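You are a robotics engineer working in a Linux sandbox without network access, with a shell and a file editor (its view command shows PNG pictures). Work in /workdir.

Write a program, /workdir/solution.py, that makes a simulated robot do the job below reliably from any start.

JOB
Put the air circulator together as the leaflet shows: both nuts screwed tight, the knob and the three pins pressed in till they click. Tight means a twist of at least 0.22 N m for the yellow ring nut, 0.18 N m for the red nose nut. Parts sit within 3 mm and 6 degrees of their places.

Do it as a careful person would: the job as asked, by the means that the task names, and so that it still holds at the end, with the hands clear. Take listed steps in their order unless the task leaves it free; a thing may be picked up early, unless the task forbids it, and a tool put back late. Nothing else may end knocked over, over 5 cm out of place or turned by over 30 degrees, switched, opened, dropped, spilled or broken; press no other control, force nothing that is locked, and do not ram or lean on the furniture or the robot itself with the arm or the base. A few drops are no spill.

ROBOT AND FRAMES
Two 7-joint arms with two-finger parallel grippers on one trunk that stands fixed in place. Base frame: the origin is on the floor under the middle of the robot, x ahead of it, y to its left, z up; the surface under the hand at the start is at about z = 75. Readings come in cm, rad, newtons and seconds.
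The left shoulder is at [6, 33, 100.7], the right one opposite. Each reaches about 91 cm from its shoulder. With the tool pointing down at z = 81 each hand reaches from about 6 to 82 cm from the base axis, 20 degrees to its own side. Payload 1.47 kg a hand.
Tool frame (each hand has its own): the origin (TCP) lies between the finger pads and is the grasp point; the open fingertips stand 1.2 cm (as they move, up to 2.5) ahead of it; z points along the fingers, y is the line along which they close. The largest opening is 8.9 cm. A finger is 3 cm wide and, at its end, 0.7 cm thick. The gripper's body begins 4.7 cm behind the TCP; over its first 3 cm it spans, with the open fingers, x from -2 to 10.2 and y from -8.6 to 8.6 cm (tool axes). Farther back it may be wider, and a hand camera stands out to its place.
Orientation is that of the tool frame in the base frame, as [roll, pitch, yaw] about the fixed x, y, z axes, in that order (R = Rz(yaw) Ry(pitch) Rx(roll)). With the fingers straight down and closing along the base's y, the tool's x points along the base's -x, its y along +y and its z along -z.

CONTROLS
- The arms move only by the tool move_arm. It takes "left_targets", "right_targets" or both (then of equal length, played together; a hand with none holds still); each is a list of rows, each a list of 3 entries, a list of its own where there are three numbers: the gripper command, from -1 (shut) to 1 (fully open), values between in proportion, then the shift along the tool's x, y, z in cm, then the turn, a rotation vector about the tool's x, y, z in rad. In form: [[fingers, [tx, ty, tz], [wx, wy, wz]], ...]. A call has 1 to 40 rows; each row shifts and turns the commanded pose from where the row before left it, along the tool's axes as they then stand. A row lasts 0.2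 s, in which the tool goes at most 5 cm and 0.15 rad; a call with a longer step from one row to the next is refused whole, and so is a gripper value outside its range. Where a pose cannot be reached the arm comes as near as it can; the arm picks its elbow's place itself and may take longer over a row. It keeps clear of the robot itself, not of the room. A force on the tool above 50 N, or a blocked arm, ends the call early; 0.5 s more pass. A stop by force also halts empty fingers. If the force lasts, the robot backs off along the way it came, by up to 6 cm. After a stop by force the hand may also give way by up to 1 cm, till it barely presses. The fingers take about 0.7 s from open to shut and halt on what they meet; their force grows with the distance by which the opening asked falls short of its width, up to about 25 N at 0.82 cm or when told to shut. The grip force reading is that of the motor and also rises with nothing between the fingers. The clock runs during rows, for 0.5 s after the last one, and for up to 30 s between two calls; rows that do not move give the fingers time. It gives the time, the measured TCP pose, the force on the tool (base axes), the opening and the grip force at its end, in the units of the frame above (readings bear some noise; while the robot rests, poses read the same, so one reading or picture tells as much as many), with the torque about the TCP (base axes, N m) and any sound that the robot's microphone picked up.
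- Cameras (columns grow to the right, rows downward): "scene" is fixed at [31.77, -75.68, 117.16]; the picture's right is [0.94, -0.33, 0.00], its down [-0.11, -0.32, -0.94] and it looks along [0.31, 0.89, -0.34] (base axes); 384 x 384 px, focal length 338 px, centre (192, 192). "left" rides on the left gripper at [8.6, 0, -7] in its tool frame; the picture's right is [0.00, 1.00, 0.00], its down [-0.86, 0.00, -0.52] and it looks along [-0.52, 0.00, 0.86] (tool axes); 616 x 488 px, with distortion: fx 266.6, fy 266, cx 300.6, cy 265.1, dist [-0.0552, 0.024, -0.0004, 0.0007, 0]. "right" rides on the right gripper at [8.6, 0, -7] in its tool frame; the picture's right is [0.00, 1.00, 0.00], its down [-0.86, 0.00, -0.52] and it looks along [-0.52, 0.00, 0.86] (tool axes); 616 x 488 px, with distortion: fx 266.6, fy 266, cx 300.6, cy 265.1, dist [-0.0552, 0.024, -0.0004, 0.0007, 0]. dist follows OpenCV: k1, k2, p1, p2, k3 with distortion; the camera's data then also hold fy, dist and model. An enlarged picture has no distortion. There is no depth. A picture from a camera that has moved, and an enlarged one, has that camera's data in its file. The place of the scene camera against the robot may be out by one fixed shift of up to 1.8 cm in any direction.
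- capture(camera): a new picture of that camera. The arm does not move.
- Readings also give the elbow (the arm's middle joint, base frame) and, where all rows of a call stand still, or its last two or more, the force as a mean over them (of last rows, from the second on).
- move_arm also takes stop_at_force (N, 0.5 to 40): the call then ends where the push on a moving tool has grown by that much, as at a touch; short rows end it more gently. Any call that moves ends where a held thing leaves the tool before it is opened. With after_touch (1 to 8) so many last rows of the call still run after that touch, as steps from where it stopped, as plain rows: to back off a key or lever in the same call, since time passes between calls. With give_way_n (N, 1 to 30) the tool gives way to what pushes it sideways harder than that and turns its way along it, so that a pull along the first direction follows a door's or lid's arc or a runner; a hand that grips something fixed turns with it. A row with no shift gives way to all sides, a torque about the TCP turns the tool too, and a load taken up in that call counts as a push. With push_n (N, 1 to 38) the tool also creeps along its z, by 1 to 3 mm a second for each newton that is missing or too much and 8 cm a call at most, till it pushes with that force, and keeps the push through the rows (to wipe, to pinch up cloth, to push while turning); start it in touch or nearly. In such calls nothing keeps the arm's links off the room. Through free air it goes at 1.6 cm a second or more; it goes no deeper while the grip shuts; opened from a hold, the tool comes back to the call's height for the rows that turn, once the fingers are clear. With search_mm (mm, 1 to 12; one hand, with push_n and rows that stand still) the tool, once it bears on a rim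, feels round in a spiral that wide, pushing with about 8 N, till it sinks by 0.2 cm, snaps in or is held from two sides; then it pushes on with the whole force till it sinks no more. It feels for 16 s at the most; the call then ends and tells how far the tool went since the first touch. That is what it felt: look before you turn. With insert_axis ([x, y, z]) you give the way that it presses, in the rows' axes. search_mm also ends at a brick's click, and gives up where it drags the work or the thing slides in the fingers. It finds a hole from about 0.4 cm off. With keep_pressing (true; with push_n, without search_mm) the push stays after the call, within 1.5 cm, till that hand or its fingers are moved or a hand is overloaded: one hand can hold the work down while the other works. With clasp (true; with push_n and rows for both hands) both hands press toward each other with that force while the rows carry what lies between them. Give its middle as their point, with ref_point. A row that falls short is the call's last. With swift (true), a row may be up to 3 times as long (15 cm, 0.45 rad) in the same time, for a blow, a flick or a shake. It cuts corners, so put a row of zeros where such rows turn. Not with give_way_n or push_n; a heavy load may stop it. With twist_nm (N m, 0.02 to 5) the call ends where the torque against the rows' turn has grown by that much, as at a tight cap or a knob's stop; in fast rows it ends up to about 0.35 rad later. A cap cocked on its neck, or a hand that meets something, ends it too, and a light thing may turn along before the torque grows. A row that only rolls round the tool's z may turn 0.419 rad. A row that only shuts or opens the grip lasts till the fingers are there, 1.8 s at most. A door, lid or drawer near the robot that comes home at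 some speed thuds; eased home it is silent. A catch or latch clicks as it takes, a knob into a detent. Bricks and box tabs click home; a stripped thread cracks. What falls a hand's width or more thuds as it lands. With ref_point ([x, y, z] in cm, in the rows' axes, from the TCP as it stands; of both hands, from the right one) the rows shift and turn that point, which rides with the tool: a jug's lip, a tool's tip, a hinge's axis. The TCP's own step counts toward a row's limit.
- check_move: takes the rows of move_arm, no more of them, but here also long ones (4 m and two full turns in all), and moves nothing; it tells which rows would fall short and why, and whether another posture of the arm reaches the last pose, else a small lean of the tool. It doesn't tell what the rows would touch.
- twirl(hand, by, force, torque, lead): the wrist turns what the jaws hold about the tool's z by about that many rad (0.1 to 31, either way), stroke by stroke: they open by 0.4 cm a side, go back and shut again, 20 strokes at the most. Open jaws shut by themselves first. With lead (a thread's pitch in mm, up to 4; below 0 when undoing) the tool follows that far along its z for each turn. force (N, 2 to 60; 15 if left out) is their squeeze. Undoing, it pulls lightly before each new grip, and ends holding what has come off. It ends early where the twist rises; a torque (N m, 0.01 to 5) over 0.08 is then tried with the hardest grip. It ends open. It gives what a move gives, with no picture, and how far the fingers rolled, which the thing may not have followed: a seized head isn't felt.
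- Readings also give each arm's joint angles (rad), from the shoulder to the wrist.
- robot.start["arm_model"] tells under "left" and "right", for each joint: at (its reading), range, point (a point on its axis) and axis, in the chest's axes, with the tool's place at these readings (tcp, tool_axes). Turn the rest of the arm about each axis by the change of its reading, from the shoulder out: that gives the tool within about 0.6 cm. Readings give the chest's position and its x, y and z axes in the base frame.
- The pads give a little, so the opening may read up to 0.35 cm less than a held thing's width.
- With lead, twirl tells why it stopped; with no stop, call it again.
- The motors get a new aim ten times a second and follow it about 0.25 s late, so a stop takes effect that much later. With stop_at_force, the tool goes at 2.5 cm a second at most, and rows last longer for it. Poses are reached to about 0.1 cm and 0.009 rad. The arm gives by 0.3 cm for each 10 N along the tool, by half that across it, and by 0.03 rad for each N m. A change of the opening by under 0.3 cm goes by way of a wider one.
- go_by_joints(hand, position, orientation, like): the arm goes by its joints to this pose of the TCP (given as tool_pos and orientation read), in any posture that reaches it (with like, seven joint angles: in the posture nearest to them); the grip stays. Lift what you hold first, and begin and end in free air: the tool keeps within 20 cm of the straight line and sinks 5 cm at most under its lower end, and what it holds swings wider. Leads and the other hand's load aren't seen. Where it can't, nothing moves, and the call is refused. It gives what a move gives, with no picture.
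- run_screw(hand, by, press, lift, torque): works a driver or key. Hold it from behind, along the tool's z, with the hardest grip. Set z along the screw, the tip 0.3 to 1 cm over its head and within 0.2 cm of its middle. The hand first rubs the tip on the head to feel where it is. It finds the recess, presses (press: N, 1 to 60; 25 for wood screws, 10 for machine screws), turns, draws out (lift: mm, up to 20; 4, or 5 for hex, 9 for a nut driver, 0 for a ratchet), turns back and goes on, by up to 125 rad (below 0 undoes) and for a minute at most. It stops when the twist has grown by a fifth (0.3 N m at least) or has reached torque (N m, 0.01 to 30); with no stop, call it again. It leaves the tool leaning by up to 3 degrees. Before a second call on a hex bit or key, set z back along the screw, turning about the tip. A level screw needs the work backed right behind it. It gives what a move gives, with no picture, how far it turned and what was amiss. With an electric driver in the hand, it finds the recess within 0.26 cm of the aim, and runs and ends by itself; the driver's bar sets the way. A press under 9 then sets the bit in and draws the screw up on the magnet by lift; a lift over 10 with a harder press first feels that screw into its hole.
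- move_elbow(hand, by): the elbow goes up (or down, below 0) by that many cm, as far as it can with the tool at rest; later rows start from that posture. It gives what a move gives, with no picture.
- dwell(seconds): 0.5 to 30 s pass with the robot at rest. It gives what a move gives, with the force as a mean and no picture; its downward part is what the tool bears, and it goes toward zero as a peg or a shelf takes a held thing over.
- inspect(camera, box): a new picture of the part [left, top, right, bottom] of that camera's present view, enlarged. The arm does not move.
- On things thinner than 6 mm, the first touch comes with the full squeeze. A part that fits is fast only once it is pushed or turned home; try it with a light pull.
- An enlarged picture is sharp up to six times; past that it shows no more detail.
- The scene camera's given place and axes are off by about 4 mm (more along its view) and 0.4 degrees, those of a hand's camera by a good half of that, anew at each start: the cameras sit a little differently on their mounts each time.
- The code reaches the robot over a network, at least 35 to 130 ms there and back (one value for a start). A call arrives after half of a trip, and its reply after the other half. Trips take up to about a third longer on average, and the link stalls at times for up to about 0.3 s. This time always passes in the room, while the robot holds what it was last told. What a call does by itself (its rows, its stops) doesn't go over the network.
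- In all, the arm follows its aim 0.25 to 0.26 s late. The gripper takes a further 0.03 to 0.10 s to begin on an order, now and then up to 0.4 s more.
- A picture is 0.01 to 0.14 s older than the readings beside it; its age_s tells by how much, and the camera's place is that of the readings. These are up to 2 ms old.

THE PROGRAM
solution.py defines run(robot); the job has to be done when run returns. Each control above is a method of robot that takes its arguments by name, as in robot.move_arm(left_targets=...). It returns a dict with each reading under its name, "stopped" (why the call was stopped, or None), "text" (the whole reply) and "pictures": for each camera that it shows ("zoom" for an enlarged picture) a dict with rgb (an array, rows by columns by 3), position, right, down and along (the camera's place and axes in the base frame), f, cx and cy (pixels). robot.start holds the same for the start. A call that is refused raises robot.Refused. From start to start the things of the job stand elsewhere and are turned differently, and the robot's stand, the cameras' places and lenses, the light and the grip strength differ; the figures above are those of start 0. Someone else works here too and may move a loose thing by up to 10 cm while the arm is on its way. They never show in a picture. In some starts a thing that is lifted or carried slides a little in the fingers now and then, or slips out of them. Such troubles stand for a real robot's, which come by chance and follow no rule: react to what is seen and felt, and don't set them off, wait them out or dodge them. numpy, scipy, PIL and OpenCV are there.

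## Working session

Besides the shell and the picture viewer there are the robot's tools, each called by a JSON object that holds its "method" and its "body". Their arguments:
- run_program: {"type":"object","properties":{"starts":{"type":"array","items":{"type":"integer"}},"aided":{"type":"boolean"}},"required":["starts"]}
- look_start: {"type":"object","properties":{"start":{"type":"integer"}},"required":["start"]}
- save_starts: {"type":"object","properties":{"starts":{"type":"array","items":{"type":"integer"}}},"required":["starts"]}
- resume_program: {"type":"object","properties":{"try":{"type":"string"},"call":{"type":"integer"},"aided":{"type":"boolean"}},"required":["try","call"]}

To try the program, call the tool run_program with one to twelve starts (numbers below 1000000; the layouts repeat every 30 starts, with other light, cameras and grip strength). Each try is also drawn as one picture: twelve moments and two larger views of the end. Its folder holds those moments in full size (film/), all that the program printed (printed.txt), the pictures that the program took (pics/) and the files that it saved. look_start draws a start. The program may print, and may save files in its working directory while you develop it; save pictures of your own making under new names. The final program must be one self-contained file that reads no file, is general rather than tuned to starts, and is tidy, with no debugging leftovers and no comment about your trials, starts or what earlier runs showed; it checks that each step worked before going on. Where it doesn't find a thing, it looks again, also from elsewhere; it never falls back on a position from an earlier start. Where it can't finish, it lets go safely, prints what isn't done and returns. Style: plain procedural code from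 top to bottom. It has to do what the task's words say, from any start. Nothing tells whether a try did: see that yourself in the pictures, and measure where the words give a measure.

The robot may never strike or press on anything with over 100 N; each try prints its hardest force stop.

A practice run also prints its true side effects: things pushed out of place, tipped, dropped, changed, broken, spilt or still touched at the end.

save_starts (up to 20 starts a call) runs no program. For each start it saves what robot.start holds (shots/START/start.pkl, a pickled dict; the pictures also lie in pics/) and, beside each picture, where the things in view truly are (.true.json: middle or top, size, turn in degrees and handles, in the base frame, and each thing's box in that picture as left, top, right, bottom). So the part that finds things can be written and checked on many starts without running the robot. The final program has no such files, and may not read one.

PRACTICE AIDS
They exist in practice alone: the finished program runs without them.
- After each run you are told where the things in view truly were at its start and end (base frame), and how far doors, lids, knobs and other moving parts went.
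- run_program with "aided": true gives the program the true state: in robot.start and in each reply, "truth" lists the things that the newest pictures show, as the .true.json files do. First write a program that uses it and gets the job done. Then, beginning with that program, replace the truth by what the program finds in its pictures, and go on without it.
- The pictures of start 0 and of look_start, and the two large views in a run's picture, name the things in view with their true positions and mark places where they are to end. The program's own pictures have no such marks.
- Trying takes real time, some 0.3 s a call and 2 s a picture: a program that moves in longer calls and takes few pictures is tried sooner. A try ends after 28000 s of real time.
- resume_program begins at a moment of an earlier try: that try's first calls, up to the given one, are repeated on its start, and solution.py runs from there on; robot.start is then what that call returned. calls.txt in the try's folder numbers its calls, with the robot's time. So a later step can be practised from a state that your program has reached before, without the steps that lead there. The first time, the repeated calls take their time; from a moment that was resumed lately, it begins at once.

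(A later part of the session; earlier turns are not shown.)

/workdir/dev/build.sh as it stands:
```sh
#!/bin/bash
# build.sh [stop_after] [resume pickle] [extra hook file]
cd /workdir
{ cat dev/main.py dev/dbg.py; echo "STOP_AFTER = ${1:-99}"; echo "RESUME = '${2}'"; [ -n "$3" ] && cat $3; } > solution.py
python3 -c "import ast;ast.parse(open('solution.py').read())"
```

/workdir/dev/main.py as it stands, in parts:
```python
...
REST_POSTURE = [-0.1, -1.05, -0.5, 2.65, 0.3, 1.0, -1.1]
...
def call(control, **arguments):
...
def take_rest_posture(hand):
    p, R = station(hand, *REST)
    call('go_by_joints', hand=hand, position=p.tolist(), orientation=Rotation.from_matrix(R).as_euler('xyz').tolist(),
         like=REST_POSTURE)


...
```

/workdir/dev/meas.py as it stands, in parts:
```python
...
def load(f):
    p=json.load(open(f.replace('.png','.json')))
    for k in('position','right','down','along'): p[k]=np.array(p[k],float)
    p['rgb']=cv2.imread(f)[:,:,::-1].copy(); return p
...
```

```bash
cd /workdir; cp dev/main.py dev/main_037pre.py; python3 - <<'E'
s=open('dev/main.py').read()
old="""    call('go_by_joints', hand=hand, position=p.tolist(), orientation=Rotation.from_matrix(R).as_euler('xyz').tolist(),
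         like=REST_POSTURE)
"""
new="""    angles = Rotation.from_matrix(R).as_euler('xyz').tolist()
    for _ in range(3):
        reply = call('go_by_joints', hand=hand, position=p.tolist(), orientation=angles, like=REST_POSTURE)
        if not str(reply['stopped']).startswith('refused'):
            return
"""
assert old in s
open('dev/main.py','w').write(s.replace(old,new))
E
awk 'length>120' dev/main.py; dev/build.sh 99 '' dev/hook_drop3.py; tail -5 solution.py
```

```text
_fit_part2 = fit_part
def fit_part(name, ear):
    r = _fit_part2(name, ear)
    if not r and name == 'pin' and len(world['to do']) > 1: _log('GAVE UP', loud=True)
    return r
```

{"method": "run_program", "body": {"starts": [76,94,95,101,102,103], "aided": true}}

```text
start 76: the program ran to its end; ended at 1181 s after 430 calls; force stops 0; side effects: none; picture: runs/037_start76/film.png
truly, at the start (base frame, cm): air circulator base middle [64.0, -8.2, 83.6], turned -90.0 degrees; white rear guard middle [71.7, 21.8, 78.2], turned -90.0 degrees; blue impeller middle [55.1, 10.7, 77.4], turned -90.0 degrees; black front guard middle [69.7, -47.1, 78.6], turned 180.0 degrees; grey speed knob middle [44.4, -48.1, 76.8], turned 61.0 degrees; yellow ring nut middle [56.8, 24.3, 76.6], turned -75.0 degrees; red nose nut middle [50.1, -47.6, 76.9], turned 69.0 degrees; orange push pin middle [45.4, -37.5, 77.2], turned 89.0 degrees; orange push pin middle [46.9, -25.2, 77.2], turned 92.0 degrees; orange push pin middle [61.6, -23.6, 77.2], turned -57.0 degrees; green work board middle [63.4, -8.2, 76.0], turned -90.0 degrees
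truly, at the end (base frame, cm): air circulator base middle [64.0, -8.2, 83.6], turned -90.0 degrees; white rear guard middle [67.5, -8.2, 87.2], turned -90.0 degrees; blue impeller middle [66.6, -8.3, 88.6], turned -115.0 degrees; black front guard middle [67.5, -8.3, 91.8], turned -89.0 degrees; grey speed knob middle [54.2, -8.3, 78.8], turned 102.0 degrees; yellow ring nut middle [66.4, -8.2, 85.9], turned -105.0 degrees; red nose nut middle [66.4, -8.2, 91.1], turned 68.0 degrees; orange push pin middle [93.4, 12.0, 75.8], turned 99.0 degrees; orange push pin middle [61.4, 0.5, 90.0], turned 4.0 degrees; base tier left snap bead middle [47.8, 58.9, 96.7], slid to 0.0 (shut 0.0, open 0.4); base tier left side panel middle [47.7, 58.9, 87.2], turned to 90.0 degrees (shut 0.0, open 90.0); base tier left door middle [60.5, 38.9, 87.1], turned to 0.0 degrees (shut 0.0, open 150.0); base tier front snap bead middle [71.4, 39.3, 96.7], slid to 0.0 (shut 0.0, open 0.4); base tier door frame middle [71.4, 39.1, 84.6], turned to 90.0 degrees (shut 0.0, open 90.0)
truly, parts that move: base tier left side panel turns from 0 (shut) to 90 (open) degrees: 90 at the start, 90 to 90 on the way, 90 at the end; base tier left door turns from 0 (shut) to 150 (open) degrees: 0 at the start, 0 to 0 on the way, 0 at the end; base tier front snap bead slides from 0 (shut) to 4 (open) mm: 0 at the start, 0 to 0.3 on the way, 0 at the end; base tier door frame turns from 0 (shut) to 90 (open) degrees: 90 at the start, 87.4 to 90 on the way, 90 at the end; base tier right door turns from 0 (shut) to 150 (open) degrees: 0 at the start, 0 to 0 on the way, 0 at the end; base tier left snap bead slides from 0 (shut) to 4 (open) mm: 0 at the start, 0 to 0 on the way, 0 at the end
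===== pin ok L-45 x2
===== pin ok R+30 x2
REFUSED go_by_joints refused: it found no way there; nothing moved
===== pin FAILED R+30 x14
Not fitted: pin

start 94: the program ran to its end; ended at 1345 s after 481 calls; force stops 0; side effects: none; picture: runs/037_start94/film.png
truly, at the start (base frame, cm): air circulator base middle [69.6, 11.0, 83.6], turned -90.0 degrees; white rear guard middle [77.5, 41.0, 78.2], turned -90.0 degrees; blue impeller middle [60.8, 30.0, 77.4], turned -90.0 degrees; black front guard middle [80.2, -27.1, 78.6], turned 150.0 degrees; grey speed knob middle [54.0, -18.1, 76.8], turned 45.0 degrees; yellow ring nut middle [58.1, 50.7, 76.6], turned -78.0 degrees; red nose nut middle [50.8, -2.6, 76.9], turned 84.0 degrees; orange push pin middle [62.2, -34.0, 76.3], turned 66.0 degrees; orange push pin middle [62.6, -20.8, 77.2], turned -25.0 degrees; orange push pin middle [51.3, -8.4, 77.2], turned -110.0 degrees; green work board middle [69.0, 11.0, 76.0], turned -90.0 degrees
truly, at the end (base frame, cm): air circulator base middle [67.6, 11.0, 83.6], turned -90.0 degrees; white rear guard middle [71.0, 10.9, 87.2], turned -90.0 degrees; blue impeller middle [70.2, 11.0, 88.6], turned -99.0 degrees; black front guard middle [69.5, 10.0, 91.8], turned 150.0 degrees; grey speed knob middle [57.8, 10.9, 78.8], turned 11.0 degrees; yellow ring nut middle [70.0, 11.0, 85.9], turned -90.0 degrees; red nose nut middle [70.0, 11.0, 91.1], turned 117.0 degrees; orange push pin middle [65.0, 2.2, 90.0], turned 105.0 degrees; orange push pin middle [84.9, 5.2, 76.7], turned -88.0 degrees; orange push pin middle [64.9, 19.7, 90.0], turned 124.0 degrees; base tier left door middle [63.6, 58.7, 87.1], turned to 0.0 degrees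 (shut 0.0, open 150.0); base tier front snap bead middle [74.5, 58.9, 96.7], slid to 0.0 (shut 0.0, open 0.4); base tier left side panel middle [51.0, 78.8, 87.2], turned to 90.0 degrees (shut 0.0, open 90.0)
truly, parts that move: base tier left door turns from 0 (shut) to 150 (open) degrees: 0 at the start, 0 to 0 on the way, 0 at the end; base tier left side panel turns from 0 (shut) to 90 (open) degrees: 90 at the start, 90 to 90 on the way, 90 at the end; base tier door frame turns from 0 (shut) to 90 (open) degrees: 90 at the start, 90 to 90 on the way, 90 at the end; base tier front snap bead slides from 0 (shut) to 4 (open) mm: 0 at the start, 0 to 0 on the way, 0 at the end; base tier right door turns from 0 (shut) to 150 (open) degrees: 0 at the start, 0 to 0 on the way, 0 at the end
===== pin ok L-45 x4
===== pin ok R+0 x6
===== pin FAILED R+0 x14
Not fitted: pin

start 95: the program ran to its end; ended at 1408 s after 571 calls; force stops 0; side effects: none; picture: runs/037_start95/film.png
truly, at the start (base frame, cm): air circulator base middle [69.6, 11.0, 83.6], turned -90.0 degrees; white rear guard middle [77.5, 41.0, 78.2], turned -90.0 degrees; blue impeller middle [56.5, 32.8, 77.4], turned 68.0 degrees; black front guard middle [78.5, -29.0, 78.6], turned -45.0 degrees; grey speed knob middle [51.6, -14.9, 76.8], turned -132.0 degrees; yellow ring nut middle [57.7, 47.4, 76.6], turned 32.0 degrees; red nose nut middle [63.3, -10.1, 76.9], turned 44.0 degrees; orange push pin middle [51.7, -31.1, 77.2], turned 129.0 degrees; orange push pin middle [57.8, -31.4, 77.2], turned 64.0 degrees; orange push pin middle [49.2, -22.3, 77.2], turned -119.0 degrees; green work board middle [69.0, 11.0, 76.0], turned -90.0 degrees
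truly, at the end (base frame, cm): air circulator base middle [67.7, 11.3, 83.6], turned -89.0 degrees; white rear guard middle [71.2, 11.3, 87.2], turned -90.0 degrees; blue impeller middle [69.8, 11.5, 88.6], turned 54.0 degrees; black front guard middle [69.7, 12.2, 91.8], turned 30.0 degrees; grey speed knob middle [57.9, 11.2, 78.8], turned -141.0 degrees; yellow ring nut middle [70.1, 11.3, 85.9], turned -38.0 degrees; red nose nut middle [70.1, 11.3, 91.1], turned 53.0 degrees; orange push pin middle [65.2, 2.5, 90.0], turned 15.0 degrees; orange push pin middle [80.3, 11.3, 90.0], turned -109.0 degrees; orange push pin middle [65.1, 20.0, 90.0], turned 180.0 degrees; base tier left door middle [63.6, 58.7, 87.1], turned to 0.0 degrees (shut 0.0, open 150.0); base tier front snap bead middle [74.5, 58.9, 96.7], slid to 0.0 (shut 0.0, open 0.4); base tier left side panel middle [51.0, 78.8, 87.2], turned to 90.0 degrees (shut 0.0, open 90.0)
truly, parts that move: base tier left door turns from 0 (shut) to 150 (open) degrees: 0 at the start, 0 to 0 on the way, 0 at the end; base tier left side panel turns from 0 (shut) to 90 (open) degrees: 90 at the start, 90 to 90 on the way, 90 at the end; base tier door frame turns from 0 (shut) to 90 (open) degrees: 90 at the start, 90 to 90 on the way, 90 at the end; base tier front snap bead slides from 0 (shut) to 4 (open) mm: 0 at the start, 0 to 0 on the way, 0 at the end; base tier right door turns from 0 (shut) to 150 (open) degrees: 0 at the start, 0 to 0 on the way, 0 at the end
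===== pin ok L+0 x6
===== pin ok R+46 x4
===== pin ok L+30 x6
The air circulator is assembled.

start 101: the program ran to its end; ended at 1359 s after 514 calls; force stops 0; side effects: none; picture: runs/037_start101/film.png
truly, at the start (base frame, cm): air circulator base middle [69.6, 6.0, 83.6], turned -90.0 degrees; white rear guard middle [77.5, 36.0, 78.2], turned -90.0 degrees; blue impeller middle [57.6, 25.9, 77.4], turned -92.0 degrees; black front guard middle [75.5, -21.8, 78.6], turned -74.0 degrees; grey speed knob middle [54.7, -24.9, 76.8], turned 8.0 degrees; yellow ring nut middle [58.6, 44.6, 76.6], turned 164.0 degrees; red nose nut middle [50.7, -10.5, 76.9], turned 67.0 degrees; orange push pin middle [50.9, -36.1, 77.2], turned 111.0 degrees; orange push pin middle [54.4, -41.0, 76.3], turned -30.0 degrees; orange push pin middle [62.7, -38.9, 76.3], turned -39.0 degrees
truly, at the end (base frame, cm): air circulator base middle [65.4, 6.4, 83.6], turned -89.0 degrees; white rear guard middle [68.8, 6.4, 87.2], turned -90.0 degrees; blue impeller middle [68.1, 6.3, 88.6], turned -118.0 degrees; black front guard middle [68.8, 6.3, 91.8], turned -90.0 degrees; grey speed knob middle [55.6, 6.2, 78.8], turned 59.0 degrees; yellow ring nut middle [67.8, 6.4, 85.9], turned -163.0 degrees; red nose nut middle [67.8, 6.4, 91.1], turned 72.0 degrees; orange push pin middle [62.7, 15.1, 90.0], turned 145.0 degrees; orange push pin middle [62.8, -2.4, 90.0], turned 53.0 degrees; orange push pin middle [77.9, 6.4, 90.0], turned -155.0 degrees; base tier left door middle [66.3, 52.9, 87.1], turned to 0.0 degrees (shut 0.0, open 150.0); base tier left side panel middle [53.7, 73.0, 87.2], turned to 90.0 degrees (shut 0.0, open 90.0);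 base tier front snap bead middle [77.2, 53.1, 96.7], slid to 0.0 (shut 0.0, open 0.4)
truly, parts that move: base tier left door turns from 0 (shut) to 150 (open) degrees: 0 at the start, 0 to 0 on the way, 0 at the end; base tier left side panel turns from 0 (shut) to 90 (open) degrees: 90 at the start, 90 to 90 on the way, 90 at the end; base tier front snap bead slides from 0 (shut) to 4 (open) mm: 0 at the start, 0 to 0 on the way, 0 at the end; base tier door frame turns from 0 (shut) to 90 (open) degrees: 90 at the start, 90 to 90 on the way, 90 at the end; base tier right door turns from 0 (shut) to 150 (open) degrees: 0 at the start, 0 to 0 on the way, 0 at the end
===== pin ok L+46 x4
REFUSED go_by_joints refused: it found no way there; nothing moved
===== pin ok R+46 x4
===== pin ok L+22 x6
The air circulator is assembled.

start 102: the program ran to its end; ended at 1343 s after 524 calls; force stops 0; side effects: none; picture: runs/037_start102/film.png
truly, at the start (base frame, cm): air circulator base middle [69.6, 11.0, 83.6], turned -90.0 degrees; white rear guard middle [77.5, 41.0, 78.2], turned -90.0 degrees; blue impeller middle [57.5, 35.6, 77.4], turned -91.0 degrees; black front guard middle [77.3, -24.3, 78.6], turned -2.0 degrees; grey speed knob middle [50.1, 13.9, 76.8], turned 68.0 degrees; yellow ring nut middle [53.6, 52.2, 76.6], turned -10.0 degrees; red nose nut middle [55.0, -14.2, 76.9], turned 12.0 degrees; orange push pin middle [50.2, -6.0, 77.2], turned -92.0 degrees; orange push pin middle [62.5, -23.4, 77.2], turned 44.0 degrees; orange push pin middle [59.7, -41.1, 75.8], turned 172.0 degrees
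truly, at the end (base frame, cm): air circulator base middle [67.5, 10.8, 83.6], turned -90.0 degrees; white rear guard middle [71.0, 10.8, 87.2], turned -90.0 degrees; blue impeller middle [70.2, 10.7, 88.6], turned -111.0 degrees; black front guard middle [69.4, 11.7, 91.8], turned 31.0 degrees; grey speed knob middle [57.7, 10.8, 78.8], turned 50.0 degrees; yellow ring nut middle [69.9, 10.9, 85.9], turned -91.0 degrees; red nose nut middle [69.9, 10.9, 91.1], turned 19.0 degrees; orange push pin middle [64.8, 19.5, 90.0], turned 162.0 degrees; orange push pin middle [64.9, 2.0, 90.0], turned -75.0 degrees; orange push pin middle [80.0, 10.9, 90.0], turned -58.0 degrees; base tier left door middle [63.2, 59.0, 87.1], turned to 0.0 degrees (shut 0.0, open 150.0); base tier front snap bead middle [74.1, 59.1, 96.7], slid to 0.0 (shut 0.0, open 0.4)
truly, parts that move: base tier left door turns from 0 (shut) to 150 (open) degrees: 0 at the start, 0 to 0 on the way, 0 at the end; base tier door frame turns from 0 (shut) to 90 (open) degrees: 90 at the start, 90 to 90 on the way, 90 at the end; base tier left side panel turns from 0 (shut) to 90 (open) degrees: 90 at the start, 90 to 90 on the way, 90 at the end; base tier front snap bead slides from 0 (shut) to 4 (open) mm: 0 at the start, 0 to 0 on the way, 0 at the end; base tier right door turns from 0 (shut) to 150 (open) degrees: 0 at the start, 0 to 0 on the way, 0 at the end
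REFUSED go_by_joints refused: it found no way there; nothing moved
===== pin ok L+0 x6
===== pin ok R-45 x2
===== pin ok L+22 x8
The air circulator is assembled.

start 103: the program ran to its end; ended at 1554 s after 611 calls; force stops 0; side effects: none; picture: runs/037_start103/film.png
truly, at the start (base frame, cm): air circulator base middle [64.2, 4.5, 83.6], turned -90.0 degrees; white rear guard middle [72.2, 34.5, 78.2], turned -90.0 degrees; blue impeller middle [55.4, 23.5, 77.4], turned -90.0 degrees; black front guard middle [74.6, -33.4, 78.6], turned -32.0 degrees; grey speed knob middle [49.8, -17.6, 76.8], turned -15.0 degrees; yellow ring nut middle [46.2, 42.5, 76.6], turned 58.0 degrees; red nose nut middle [46.2, -31.0, 76.9], turned 42.0 degrees; orange push pin middle [50.0, -10.2, 77.2], turned -178.0 degrees; orange push pin middle [49.6, -37.1, 77.2], turned 150.0 degrees; orange push pin middle [46.2, -8.9, 77.2], turned -60.0 degrees; green work board middle [63.6, 4.5, 76.0], turned -90.0 degrees; sponge middle [76.0, -62.0, 76.6]
truly, at the end (base frame, cm): air circulator base middle [64.2, 4.5, 83.6], turned -90.0 degrees; white rear guard middle [67.6, 4.5, 87.2], turned -90.0 degrees; blue impeller middle [67.0, 4.5, 88.6], turned -99.0 degrees; black front guard middle [66.1, 5.4, 91.8], turned 31.0 degrees; grey speed knob middle [54.4, 4.5, 78.8], turned 70.0 degrees; yellow ring nut middle [66.6, 4.5, 85.9], turned 21.0 degrees; red nose nut middle [66.6, 4.5, 91.1], turned 69.0 degrees; orange push pin middle [76.7, 4.5, 90.0], turned 131.0 degrees; orange push pin middle [61.6, -4.3, 90.0], turned -92.0 degrees; orange push pin middle [61.5, 13.2, 90.0], turned 91.0 degrees; base tier left door middle [61.0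, 52.8, 87.1], turned to 0.0 degrees (shut 0.0, open 150.0); base tier left snap bead middle [48.2, 72.8, 96.7], slid to 0.0 (shut 0.0, open 0.4); base tier left side panel middle [48.1, 72.7, 87.2], turned to 90.0 degrees (shut 0.0, open 90.0); base tier front snap bead middle [71.9, 53.3, 96.7], slid to 0.0 (shut 0.0, open 0.4); base tier door frame middle [71.9, 53.1, 84.6], turned to 90.0 degrees (shut 0.0, open 90.0)
truly, parts that move: base tier left door turns from 0 (shut) to 150 (open) degrees: 0 at the start, 0 to 0 on the way, 0 at the end; base tier left side panel turns from 0 (shut) to 90 (open) degrees: 90 at the start, 90 to 90 on the way, 90 at the end; base tier door frame turns from 0 (shut) to 90 (open) degrees: 90 at the start, 90 to 90 on the way, 90 at the end; base tier right door turns from 0 (shut) to 150 (open) degrees: 0 at the start, 0 to 0 on the way, 0 at the end; base tier front snap bead slides from 0 (shut) to 4 (open) mm: 0 at the start, 0 to 0 on the way, 0 at the end; base tier left snap bead slides from 0 (shut) to 4 (open) mm: 0 at the start, 0 to 0 on the way, 0 at the end
===== pin ok L+46 x2
===== pin ok R+46 x9
REFUSED go_by_joints refused: it found no way there; nothing moved
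REFUSED go_by_joints refused: it found no way there; nothing moved
REFUSED go_by_joints refused: it found no way there; nothing moved
===== pin ok L+22 x10
The air circulator is assembled.
```

```bash
cd /workdir; cat dev/sm; cat dev/lg; dev/sm 037_start76 | tail -80
```

```text
#!/bin/bash
# sm run: only what is unusual
W=260 /workdir/dev/lg $1 | python3 -c "
import sys,re
for l in sys.stdin:
    l=re.sub(r'moved \[[^]]*\] |J[-0-9.,]+ | yaw -?[0-9]+ tilt',' ',l.rstrip()); keep=False
    m=re.search(r'fit#.* score ([0-9.]+)',l)
    if m:
        e=re.search(r'err \[([^]]*)\]',l); e=[abs(float(x)) for x in e[1].split()] if e else [0]
        keep=float(m[1])<.5 or max(e)>.27
    elif re.search(r'=====.*(FAILED| x[0-9])|SHORT|heard: (pop|thud|cra)|< (insert|tighten) False|< pick_up None|set_down|move_aside|NONE|False\)|twirl.*(hard|nothing)|force|blocked|left the tool|gave up|plan.*[LR][-+][1-9]|stop=(5|9|12).*STOP|sear=',l): keep=True
    if keep: print(re.sub(' +',' ',l).replace('it sank and bears again, or is held from two sides','SANK')[:${W:-200}])
"
#!/bin/bash
# lg run [all]: the log without the plain moves
f=/workdir/runs/$1/log.txt
if [ -z "$2" ]; then grep -v -E "^ *[0-9]+ +[0-9.]+ +(move_|go_by).*J[-0-9.,]+ *$" $f | grep -v -E "[<>] (look_at_fan|find_part)|> (inspect_seat|pick_up|insert)" | sed -E 's/ +/ /g; s/\[ /[/g; s/ \]/]/g' | cut -c1-${W:-210}
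else awk -v a=$2 -v b=${3:-99999} '$1>=a && $1<=b' $f | sed -E 's/ +/ /g; s/\[ /[/g; s/ \]/]/g' | cut -c1-${W:-230}; fi
 90 153.9 fit#18 <genexpr> ring nut foot score 0.31 [56.81 24.3 77.16] tilt 177.7 yaw -0.0
 91 153.9 plan ring nut L+22 grip [-0. -0.16 2.95] roll -0.3>-0.2 stretch 36>58
 146 419.3 move_ r 5 push=8 sear=4 [66.31 -8.26 91.34] F [0.4 -0.8 0.3] w 3.8 STOP5: SANK the right went: [-0.13, -0.09, 0.0]
 180 478.8 move_ r 5 push=8 sear=4 [65.53 -8.46 94.] F [-1.1 1.2 0.4] w 2.78 STOP5: SANK the right went: [-0.02, -0.07, -0.4]
 238 732.3 move_ r 1 [59.86 -0.49 99.42] F [-0.6 0.9 0.1] w 3.35 heard: thud
 239 733.8 < insert False
 239 733.8 > set_down right pin [-1.17 0. 4.15] [51. 3.75 75.9]
 241 737.5 < set_down None
 247 744.4 fit#46 inspect_seat pin score 0.20 [61.32 0.31 88.07] tilt 2.0 yaw 0.1 | err [-1.26 -11.04 12.27] 90
 247 744.4 < inspect_seat (None, False)
 254 758.8 fit#47 fit_round_part pin score 0.33 [62.01 11.16 75.24] tilt 7.6 yaw -0.4 | err [-0.68 -0.28 -0.56] 90
 254 758.8 fit#48 fit_round_part pin score 0.57 [63.61 11.86 76.9] tilt 92.7 yaw 30.5 | err [-0.15 -0.02 1.1] 90
 257 768.0 plan pin L-45 grip [-2.22 0. 3.05] roll 0.8>2.3 stretch 43>45 lean 45>45 goal tilt 0
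 259 774.4 fit#50 pick_up pin score 0.62 [63.63 11.73 76.69] tilt 90.0 yaw 26.3 | err [-0.14 -0.14 0.89] 90
 271 796.3 move_ l 5 push=18 sear=4 [60.87 2.54 91.95] F [0.5 -1.1 0.6] w 1.58 STOP5: SANK the left went: [0.05, 0.16, -0.62] heard: snap
 282 816.4 ===== pin ok L-45 x2
 291 831.0 plan pin R+22 grip [0.02 -0.09 4.5] roll -0.3>-0.3 stretch 24>60
 299 849.2 move_ r 1 [76.74 -8.13 98.65] F [0.2 0.5 0.] w 3.39 heard: thud
 300 850.8 < insert False
 300 850.8 > set_down right pin [-1.83 0. 4.15] [51. 3.75 75.9]
 302 854.6 < set_down None
 308 859.8 fit#57 inspect_seat pin score 0.34 [76.62 -8.63 87.76] tilt 5.3 yaw -0.0 | err [15.16 -9.03 -0.84] 1
 308 859.8 < inspect_seat (None, False)
 317 877.1 plan pin R+30 grip [-0.31 0. 4.54] roll 0.3>-0.3 stretch 38>57
 335 901.5 move_ r 5 push=18 sear=4 [76.27 -8.16 93.13] F [0.1 0.2 0.4] w 1.57 STOP5: SANK the right went: [-0.06, 0.01, -0.58] heard: snap
 343 916.0 ===== pin ok R+30 x2
 350 930.8 fit#63 fit_round_part pin score 0.05 [90.2 13.04 75.95] tilt 0.7 yaw -0.0 | err [-3.19 1.05 1.15] 90
 350 930.8 fit#64 fit_round_part pin score 0.77 [94.5 12.22 75.82] tilt 93.2 yaw 16.9 | err [-0.18 0.01 1.02] 90
 350 930.8 plan pin NONE
 350 930.8 > move_aside pin [94.5 12.22 75.79]
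 350 930.8 plan pin NONE
 350 930.8 < move_aside None
 358 956.2 fit#65 fit_round_part pin score 0.05 [90.21 12.95 75.83] tilt 3.0 yaw 0.0 | err [-3.13 0.91 1.03] 90
 358 956.2 fit#66 fit_round_part pin score 0.74 [94.6 12.19 75.73] tilt 92.6 yaw 3.4 | err [-0.08 -0.02 0.93] 90
 358 956.2 plan pin NONE
 358 956.2 > move_aside pin [94.6 12.19 75.79]
 358 956.2 plan pin NONE
 358 956.2 < move_aside None
 367 979.9 fit#67 fit_round_part pin score 0.24 [90.86 11.88 76.1] tilt 6.2 yaw 0.2 | err [-2.6 0.01 1.3] 90
 367 979.9 fit#68 fit_round_part pin score 0.75 [94.47 12.16 75.68] tilt 92.5 yaw 4.0 | err [-0.22 -0.04 0.88] 90
 375 1007.2 fit#69 fit_round_part pin score 0.23 [90.89 11.87 76.29] tilt 7.8 yaw 0.3 | err [-2.64 -0.01 1.49] 90
 375 1007.2 fit#70 fit_round_part pin score 0.76 [94.54 12.22 75.76] tilt 92.5 yaw 17.9 | err [-0.14 0.02 0.96] 90
 375 1007.2 plan pin NONE
 375 1007.2 > move_aside pin [94.54 12.22 75.79]
 375 1007.2 plan pin NONE
 375 1007.2 < move_aside None
 383 1030.2 fit#71 fit_round_part pin score 0.05 [90.25 12.83 75.79] tilt 2.0 yaw -0.0 | err [-3.11 0.83 0.99] 90
 383 1030.2 fit#72 fit_round_part pin score 0.77 [94.61 12.16 75.72] tilt 92.7 yaw 17.6 | err [-0.07 -0.04 0.92] 90
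 383 1030.2 plan pin NONE
 383 1030.2 > move_aside pin [94.61 12.16 75.79]
 383 1030.2 plan pin NONE
 383 1030.2 < move_aside None
 391 1052.6 fit#73 fit_round_part pin score 0.07 [90.79 13.29 75.78] tilt 3.8 yaw -0.0 | err [-2.6 1.37 0.98] 90
 391 1052.6 fit#74 fit_round_part pin score 0.77 [94.64 12.25 75.65] tilt 92.2 yaw 2.9 | err [-0.04 0.04 0.85] 90
 395 1069.7 move_ l 24 [74.93 16.11 92.41] F [0.4 0.5 0.] w 8.88 left SHORT: row 19 (row 19: joint 7 at its end (1 is at the shoulder); short by 1.5 cm and 0.035 rad)
 396 1070.7 move_ l 7 [75.05 16.13 92.49] F [-0.9 -0.1 0.6] w 8.88 left SHORT: row 2 (row 2: joint 7 at its end (1 is at the shoulder); short by 2.3 cm and 0.052 rad)
 402 1089.0 fit#75 fit_round_part pin score 0.05 [90.24 12.81 75.7] tilt 2.2 yaw -0.0 | err [-3.11 0.81 0.9] 90
 402 1089.0 fit#76 fit_round_part pin score 0.75 [94.62 12.2 75.71] tilt 92.7 yaw 3.7 | err [-0.06 -0.01 0.91] 90
 402 1089.0 plan pin NONE
 402 1089.0 > move_aside pin [94.62 12.2 75.79]
 402 1089.0 plan pin NONE
 402 1089.0 < move_aside None
 410 1112.9 fit#77 fit_round_part pin score 0.24 [90.88 11.84 76.12] tilt 5.9 yaw 0.1 | err [-2.56 -0.03 1.32] 90
 410 1112.9 fit#78 fit_round_part pin score 0.76 [94.6 12.18 75.64] tilt 92.2 yaw 6.4 | err [-0.08 -0.03 0.84] 90
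 410 1112.9 plan pin NONE
 410 1112.9 > move_aside pin [94.6 12.18 75.79]
 410 1112.9 plan pin NONE
 410 1112.9 < move_aside None
 418 1139.0 fit#79 fit_round_part pin score 0.07 [90.72 13.26 76.02] tilt 6.6 yaw -0.0 | err [-2.66 1.41 1.22] 90
 418 1139.0 fit#80 fit_round_part pin score 0.75 [94.63 12.21 75.85] tilt 92.9 yaw 3.1 | err [-0.06 0.01 1.05] 90
 424 1156.4 move_ l 16 [81.32 14.04 84.9] F [0.4 0.5 0.2] w 8.88 left SHORT: row 5 (row 5: joint 1 at its end (1 is at the shoulder); short by 0.5 cm and 0.052 rad)
 425 1157.4 move_ l 13 [81.31 14.24 85.06] F [0. 0.2 -0.1] w 8.88 left SHORT: row 2 (row 2: joint 1 at its end (1 is at the shoulder); short by 0.6 cm and 0.052 rad)
 429 1171.4 fit#81 fit_round_part pin score 0.25 [90.92 11.86 75.88] tilt 5.6 yaw 0.1 | err [-2.48 -0.01 1.08] 90
 429 1171.4 fit#82 fit_round_part pin score 0.75 [94.56 12.15 75.59] tilt 91.7 yaw 5.6 | err [-0.12 -0.06 0.79] 90
 429 1171.4 plan pin NONE
 429 1171.4 > move_aside pin [94.56 12.15 75.79]
 429 1171.4 plan pin NONE
 429 1171.4 < move_aside None
 429 1171.4 ===== pin FAILED R+30 x14
```

View /workdir/runs/037_start76/film.png

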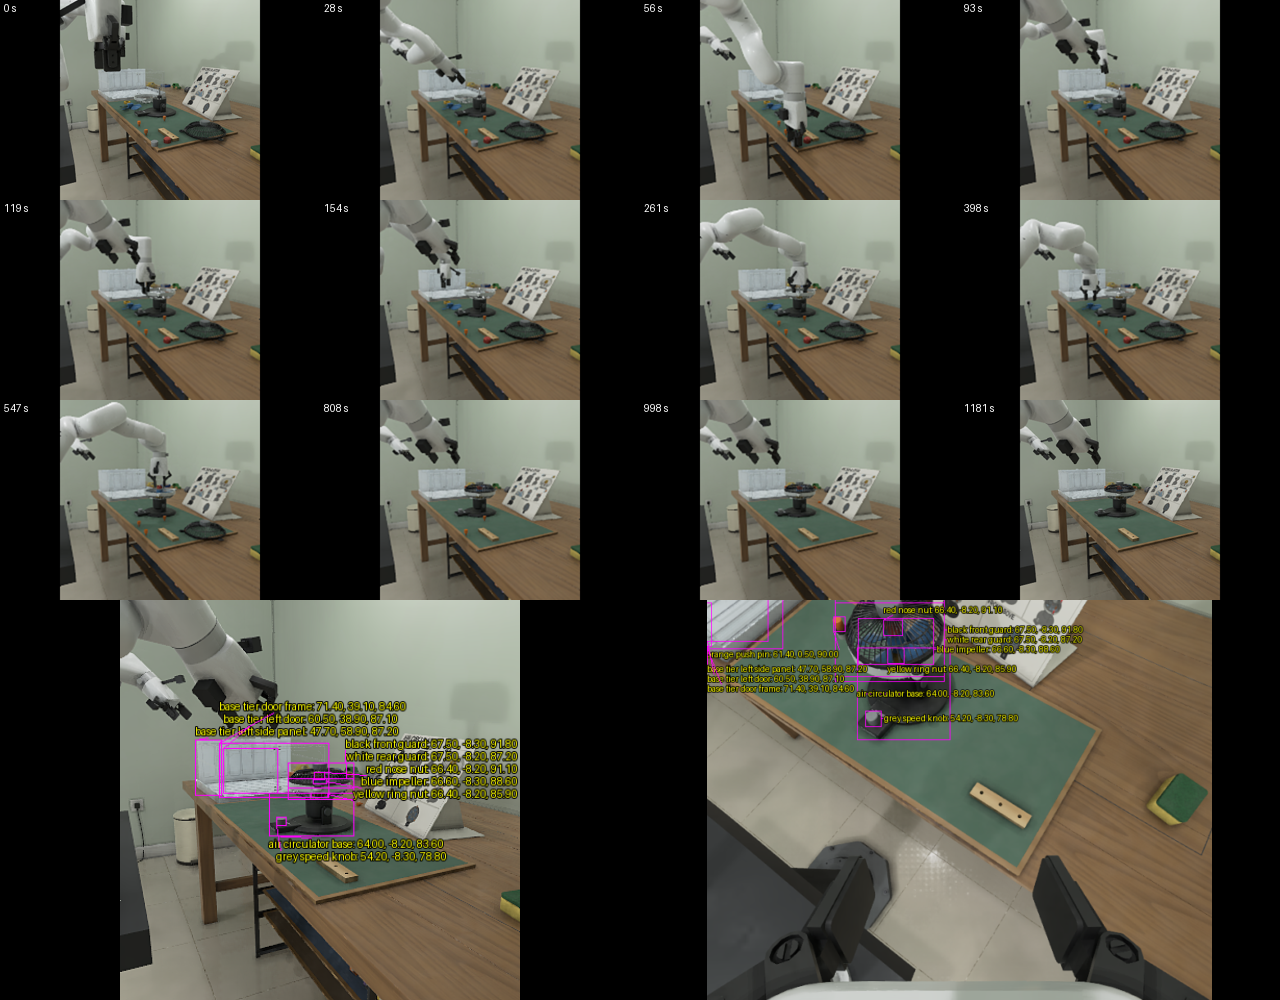

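```bash
cd /workdir; dev/lg 037_start76 395 431 | head -60; cat dev/dbg.py | head -60
```

```text
 395 1069.7 move_ l 24 [74.93 16.11 92.41] F [0.4 0.5 0.] w 8.88 J0.7,1.3,-1.6,0.9,-1.7,-1.1,3.1 left SHORT: row 19 (row 19: joint 7 at its end (1 is at the shoulder); short by 1.5 cm and 0.035 rad)
 396 1070.7 move_ l 7 [75.05 16.13 92.49] F [-0.9 -0.1 0.6] w 8.88 J0.7,1.4,-1.8,0.9,-1.6,-1.1,3.1 left SHORT: row 2 (row 2: joint 7 at its end (1 is at the shoulder); short by 2.3 cm and 0.052 rad)
 397 1075.2 move_ l 20 [36.21 42.16 108.2] F [0.2 -0.7 -0.2] w 8.88 J1.3,0.4,-2.4,2.3,-2.1,-1.5,1.1 
 398 1079.3 go_by l 0 [35.99 41.97 108.04] F [0.2 -0.5 -0.6] w 8.88 J-0.1,-1.0,-0.5,2.7,0.3,1.0,-1.1 
 399 1084.6 move_ l 24 [82.43 10.51 85.38] F [-0.2 -0.7 -0.4] w 8.88 J0.4,1.0,-0.0,1.2,-0.8,0.5,1.2 
 401 1089.0 move_ l 19 [84.47 18.52 85.58] F [-1. 0.2 0.3] w 8.88 J-0.4,1.2,0.9,1.2,-0.5,0.4,-0.5 
 402 1089.0 fit#75 fit_round_part pin score 0.05 [90.24 12.81 75.7] moved [-0.49 -0.15 -0.2] tilt 2.2 yaw -0.0 | err [-3.11 0.81 0.9] yaw 189 tilt 90
 402 1089.0 fit#76 fit_round_part pin score 0.75 [94.62 12.2 75.71] moved [3.88 -0.76 -0.19] tilt 92.7 yaw 3.7 | err [-0.06 -0.01 0.91] yaw 189 tilt 90
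 402 1089.0 < find_part [94.62 12.2 75.79]
 402 1089.0 plan pin NONE
 402 1089.0 > move_aside pin [94.62 12.2 75.79]
 402 1089.0 plan pin NONE
 402 1089.0 > draw_clear pin [94.62 12.2 75.79]
 402 1089.0 < draw_clear None
 402 1089.0 < move_aside None
 402 1089.0 > find_part pin [61.51 -17.08 88.68] 7
 403 1098.6 move_ l 24 [36.23 42.46 108.01] F [0.6 0.7 -0.7] w 8.88 J-2.7,1.4,2.3,2.6,-0.4,1.1,-0.6 
 404 1104.1 go_by l 0 [36. 42.03 107.92] F [-0.2 0.1 -0.6] w 8.88 J-0.1,-1.0,-0.5,2.7,0.3,1.0,-1.1 
 406 1104.1 chart pin:91/13=0.95
 407 1109.9 move_ l 23 [84.4 16.37 86.28] F [-0.4 -0.8 0.7] w 8.88 J0.4,1.0,-0.4,1.1,0.8,0.6,-0.7 
 409 1112.9 move_ l 12 [80.35 12.84 83.12] F [0.9 -0.4 0.2] w 8.88 J0.5,1.0,-0.1,1.4,1.0,-0.5,-0.6 
 410 1112.9 fit#77 fit_round_part pin score 0.24 [90.88 11.84 76.12] moved [0.14 -1.15 0.22] tilt 5.9 yaw 0.1 | err [-2.56 -0.03 1.32] yaw 189 tilt 90
 410 1112.9 fit#78 fit_round_part pin score 0.76 [94.6 12.18 75.64] moved [3.86 -0.81 -0.26] tilt 92.2 yaw 6.4 | err [-0.08 -0.03 0.84] yaw 189 tilt 90
 410 1112.9 < find_part [94.6 12.18 75.79]
 410 1112.9 plan pin NONE
 410 1112.9 > move_aside pin [94.6 12.18 75.79]
 410 1112.9 plan pin NONE
 410 1112.9 > draw_clear pin [94.6 12.18 75.79]
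 410 1112.9 < draw_clear None
 410 1112.9 < move_aside None
 410 1112.9 > find_part pin [61.51 -17.08 88.68] 8
 411 1123.2 move_ l 23 [36.17 42.18 108.01] F [0. -0.2 0.5] w 8.88 J-2.5,1.6,2.3,2.6,-0.7,1.2,-0.4 
 412 1128.9 go_by l 0 [35.98 42.01 108.01] F [0.7 -0.5 -0.1] w 8.88 J-0.1,-1.0,-0.5,2.7,0.3,1.0,-1.1 
 414 1128.9 chart pin:91/13=0.97
 415 1135.2 move_ l 23 [80.52 13.08 82.62] F [0.2 0. -0.5] w 8.88 J1.0,1.3,-0.9,1.2,2.2,-0.0,-1.2 
 417 1139.0 move_ l 16 [85.29 18.04 86.65] F [0.2 0.2 0.5] w 8.88 J0.4,1.1,-0.6,0.9,1.1,0.9,-1.1 
 418 1139.0 fit#79 fit_round_part pin score 0.07 [90.72 13.26 76.02] moved [0.08 0.08 0.12] tilt 6.6 yaw -0.0 | err [-2.66 1.41 1.22] yaw 189 tilt 90
 418 1139.0 fit#80 fit_round_part pin score 0.75 [94.63 12.21 75.85] moved [3.99 -0.97 -0.05] tilt 92.9 yaw 3.1 | err [-0.06 0.01 1.05] yaw 189 tilt 90
 418 1139.0 < find_part [94.63 12.21 75.79]
 418 1139.0 > draw_clear pin [94.63 12.21 75.79]
 418 1139.0 < draw_clear None
 418 1139.0 > find_part pin [61.51 -17.08 88.68] 9
 419 1148.1 move_ l 23 [35.95 41.91 107.9] F [-0.1 0.2 0.6] w 8.88 J0.1,-1.1,-0.6,2.7,0.1,1.0,-1.0 
 421 1148.1 chart pin:91/13=0.97
 422 1154.8 move_ l 23 [80.18 13.01 82.44] F [0.1 0.6 -0.3] w 8.88 J3.1,-1.5,-1.8,1.2,0.7,-1.0,-1.6 
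 424 1156.4 move_ l 16 [81.32 14.04 84.9] F [0.4 0.5 0.2] w 8.88 J3.1,-1.5,-1.7,1.0,0.9,-1.0,-2.2 left SHORT: row 5 (row 5: joint 1 at its end (1 is at the shoulder); short by 0.5 cm and 0.052 rad)
 425 1157.4 move_ l 13 [81.31 14.24 85.06] F [0. 0.2 -0.1] w 8.88 J3.1,-1.5,-1.7,1.0,1.0,-1.0,-2.2 left SHORT: row 2 (row 2: joint 1 at its end (1 is at the shoulder); short by 0.6 cm and 0.052 rad)
 426 1162.5 move_ l 23 [35.94 42.11 108.27] F [1.3 -0.1 -0.5] w 8.88 J1.5,-1.6,-0.6,2.3,2.1,-1.5,-2.9 
 427 1166.1 go_by l 0 [35.97 41.99 108.02] F [1.3 0.5 0.2] w 8.88 J-0.1,-1.0,-0.5,2.7,0.3,1.0,-1.1 
 428 1171.4 move_ l 23 [85.28 17.84 86.79] F [0. 0.4 0.3] w 8.88 J0.3,1.1,-0.4,0.9,0.9,0.8,-1.0 
 429 1171.4 fit#81 fit_round_part pin score 0.25 [90.92 11.86 75.88] moved [0.34 -1.23 -0.02] tilt 5.6 yaw 0.1 | err [-2.48 -0.01 1.08] yaw 189 tilt 90
 429 1171.4 fit#82 fit_round_part pin score 0.75 [94.56 12.15 75.59] moved [3.98 -0.94 -0.31] tilt 91.7 yaw 5.6 | err [-0.12 -0.06 0.79] yaw 189 tilt 90
 429 1171.4 < find_part [94.56 12.15 75.79]
 429 1171.4 plan pin NONE
 429 1171.4 > move_aside pin [94.56 12.15 75.79]
 429 1171.4 plan pin NONE
 429 1171.4 > draw_clear pin [94.56 12.15 75.79]
 429 1171.4 < draw_clear None
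 429 1171.4 < move_aside None
 429 1171.4 ===== pin FAILED R+30 x14


# ======== development hooks ========
import os, pickle, time, sys
np.set_printoptions(precision=2, suppress=True, linewidth=200)
_D = dict(n=0, calls=0, truth={}, best=0)
_KEY = {'speed knob':'knob','nose':'nose nut','ring nut':'ring nut','push pin':'pin','impeller':'impeller','rear':'rear guard','black front':'front guard','circulator base':'base'}
def _log(*a, loud=False):
    t = ' '.join(str(x) for x in a)
    with open('log.txt', 'a') as f: f.write('%4d %6.1f ' % (_D['calls'], world['readings']['t']) + t + '\n')
    if loud: print(t)
def _true(t):
    k = [v for n, v in _KEY.items() if n in t['name']]
    if not k or 'foot_top_z' not in t: return None
    k = k[0]; a = np.radians(t['yaw'] + 90); off = {'rear guard':1.1,'front guard':1.1,'impeller':.45,'base':-2.4}.get(k, 0)
    return k, np.array([t['centre'][0]-off*np.cos(a), t['centre'][1]-off*np.sin(a), t['foot_top_z'][0]]), t['yaw']+90, t['tilt']
def _why(t):
    t = t.split('; the commanded pose')[0].replace('the force on the tool changed by as much as was asked', 'TOUCH').replace('stopped in row ', 'STOP').replace(' (left hand)', '').replace(' (right hand)', '')
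    return t[:200]
_call = call
def call(control, **k):
    r = _call(control, **k); _D['calls'] += 1
    if 'text' not in r: _log('REFUSED', control, r['stopped'], loud=True)
    if r.get('truth'): _D['truth'] = [x for x in map(_true, r['truth']) if x]
    if 'left_tool_pos' in r and control not in ('capture', 'inspect'):
        h = k.get('hand') or ('left' if 'left_targets' in k else 'right')
        extra = [l[:200].replace(' hand out of reach, approached as far as the arm can', ' SHORT').replace('tool went since the first touch', 'went') for l in r['text'].split('\n') if not l.startswith(('left_','right_','chest','t:','left joints','right joints','stopped','stops so far'))]
        opts = {a: b for a, b in k.items() if a in ('stop_at_force','push_n','search_mm','torque')}
        _log('    ', control[:5], h[0], len(k.get(h+'_targets', [])), ' '.join('%s=%s' % (a[:4], b) for a, b in opts.items()), np.array(r[h+'_tool_pos']), 'F', np.array(r[h+'_ft_force']), 'w', r[h+'_grip_width'], 'J' + ','.join('%.1f' % j for j in r[h+'_joint angles']), _why(r['stopped'] or ''), *extra)
    return r
def _pack(v):
    return dict({k: v[k] for k in ('eye','axes','lens','tool','hand') if k in v}, png=cv2.imencode('.png', v['rgb'])[1], hidden=cv2.imencode('.png', v['hidden'])[1])
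def _record(kind, name, start, views, spread, reach, res):
    if name == 'fingers': _log('fingers', res[0][0], round(res[1], 2)); return
    if 'foot' in name and res[1] < .3: return
    (p, R), sc = res; _D['n'] += 1; who = sys._getframe(2).f_code.co_name
    tr = [t for t in _D['truth'] if t[0] == ('base' if name == 'collar' else name)]
    tr = min(tr, key=lambda t: norm(t[1]-p)) if tr else None
    mid = p + PARTS[name]['height']/2*R[:,2]*[1,1,0] if name in PARTS else p
    _log('  fit#%d' % _D['n'], who, name, 'score %.2f' % sc, p, 'moved', p-start[0], 'tilt %.1f' % np.degrees(tilt(R)), 'yaw %.1f' % np.degrees(heading(R)),
         ('| err %s yaw %.0f tilt %.0f' % (mid-tr[1], tr[2], tr[3])) if tr else '')
    os.makedirs('fits', exist_ok=True)
    pickle.dump(dict(who=who, name=name, start=start, views=[_pack(v) for v in views], spread=spread, reach=reach, result=res, truth=tr), open('fits/%03d.pkl' % _D['n'], 'wb'))
_fit, _best = fit, best_fit
def fit(name, pose, views, spread, reach):
    res = _fit(name, pose, views, spread, reach)
    if not _D['best']: _record('fit', name, pose, views, spread, reach, res)
    return res
def best_fit(name, middles, rotations, views, spread, reach):
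    _D['best'] = 1; res = _best(name, middles, rotations, views, spread, reach); _D['best'] = 0
    _record('best', name, (middles[0] - MODELS[name]['middle']*UP, UPRIGHT), views, spread, reach, res); return res
def _short(x):
    if isinstance(x, tuple) and len(x) == 2 and isinstance(x[0], np.ndarray): return str(x[0])
    if isinstance(x, tuple): return '(' + ', '.join(_short(y) for y in x) + ')'
    if isinstance(x, (list, dict)): return '..'
    return str(x)
def _trace(fn, loud=False):
    f = globals()[fn]
    def g(*a):
        _log('>', fn, *[_short(x) for x in a]); r = f(*a); _log('<', fn, _short(r)); return r
```

```bash
cd /workdir; python3 - <<'E'
import pickle,glob
f=sorted(glob.glob('shots/*/start.pkl'))[0]
s=pickle.load(open(f,'rb'))
import pprint; pprint.pprint(s['arm_model']['left'],width=200); print(s['chest position'])
E
grep -c . runs/037_start76/log.txt
```

```text
{'at': [1.06552, -0.40474, -0.38729, 2.045, -0.14992, 1.47515, -2.4206],
 'axis': [[0.0, 0.0, -1.0], [0.8751, 0.484, 0.0], [0.1906, -0.3445, -0.9192], [0.6422, 0.752, -0.1487], [-0.7476, 0.6573, 0.0954], [0.6603, 0.751, 0.0], [-0.0001, 0.0, 1.0]],
 'point': [[6.0, 33.0, 0.0], [6.0, 33.0, 0.0], [0.42, 43.09, 26.93], [4.31, 40.14, 28.85], [31.23, 18.02, 33.21], [31.23, 18.02, 33.21], [36.94, 13.0, 23.51]],
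 'range': [[-3.05433, 3.05433], [-2.02458, 2.05949], [-3.05433, 3.05433], [-0.05236, 3.15905], [-3.05433, 3.05433], [-1.65806, 3.10669], [-3.05433, 3.05433]],
 'slides': [False, False, False, False, False, False, False],
 'tcp': [36.94, 13.0, 8.53],
 'tool_axes': [[-1.0, 0.0002, -0.0001], [0.0002, 1.0, 0.0], [0.0001, 0.0, -1.0]]}
[-0.0, 0.01, 100.7]
586
```

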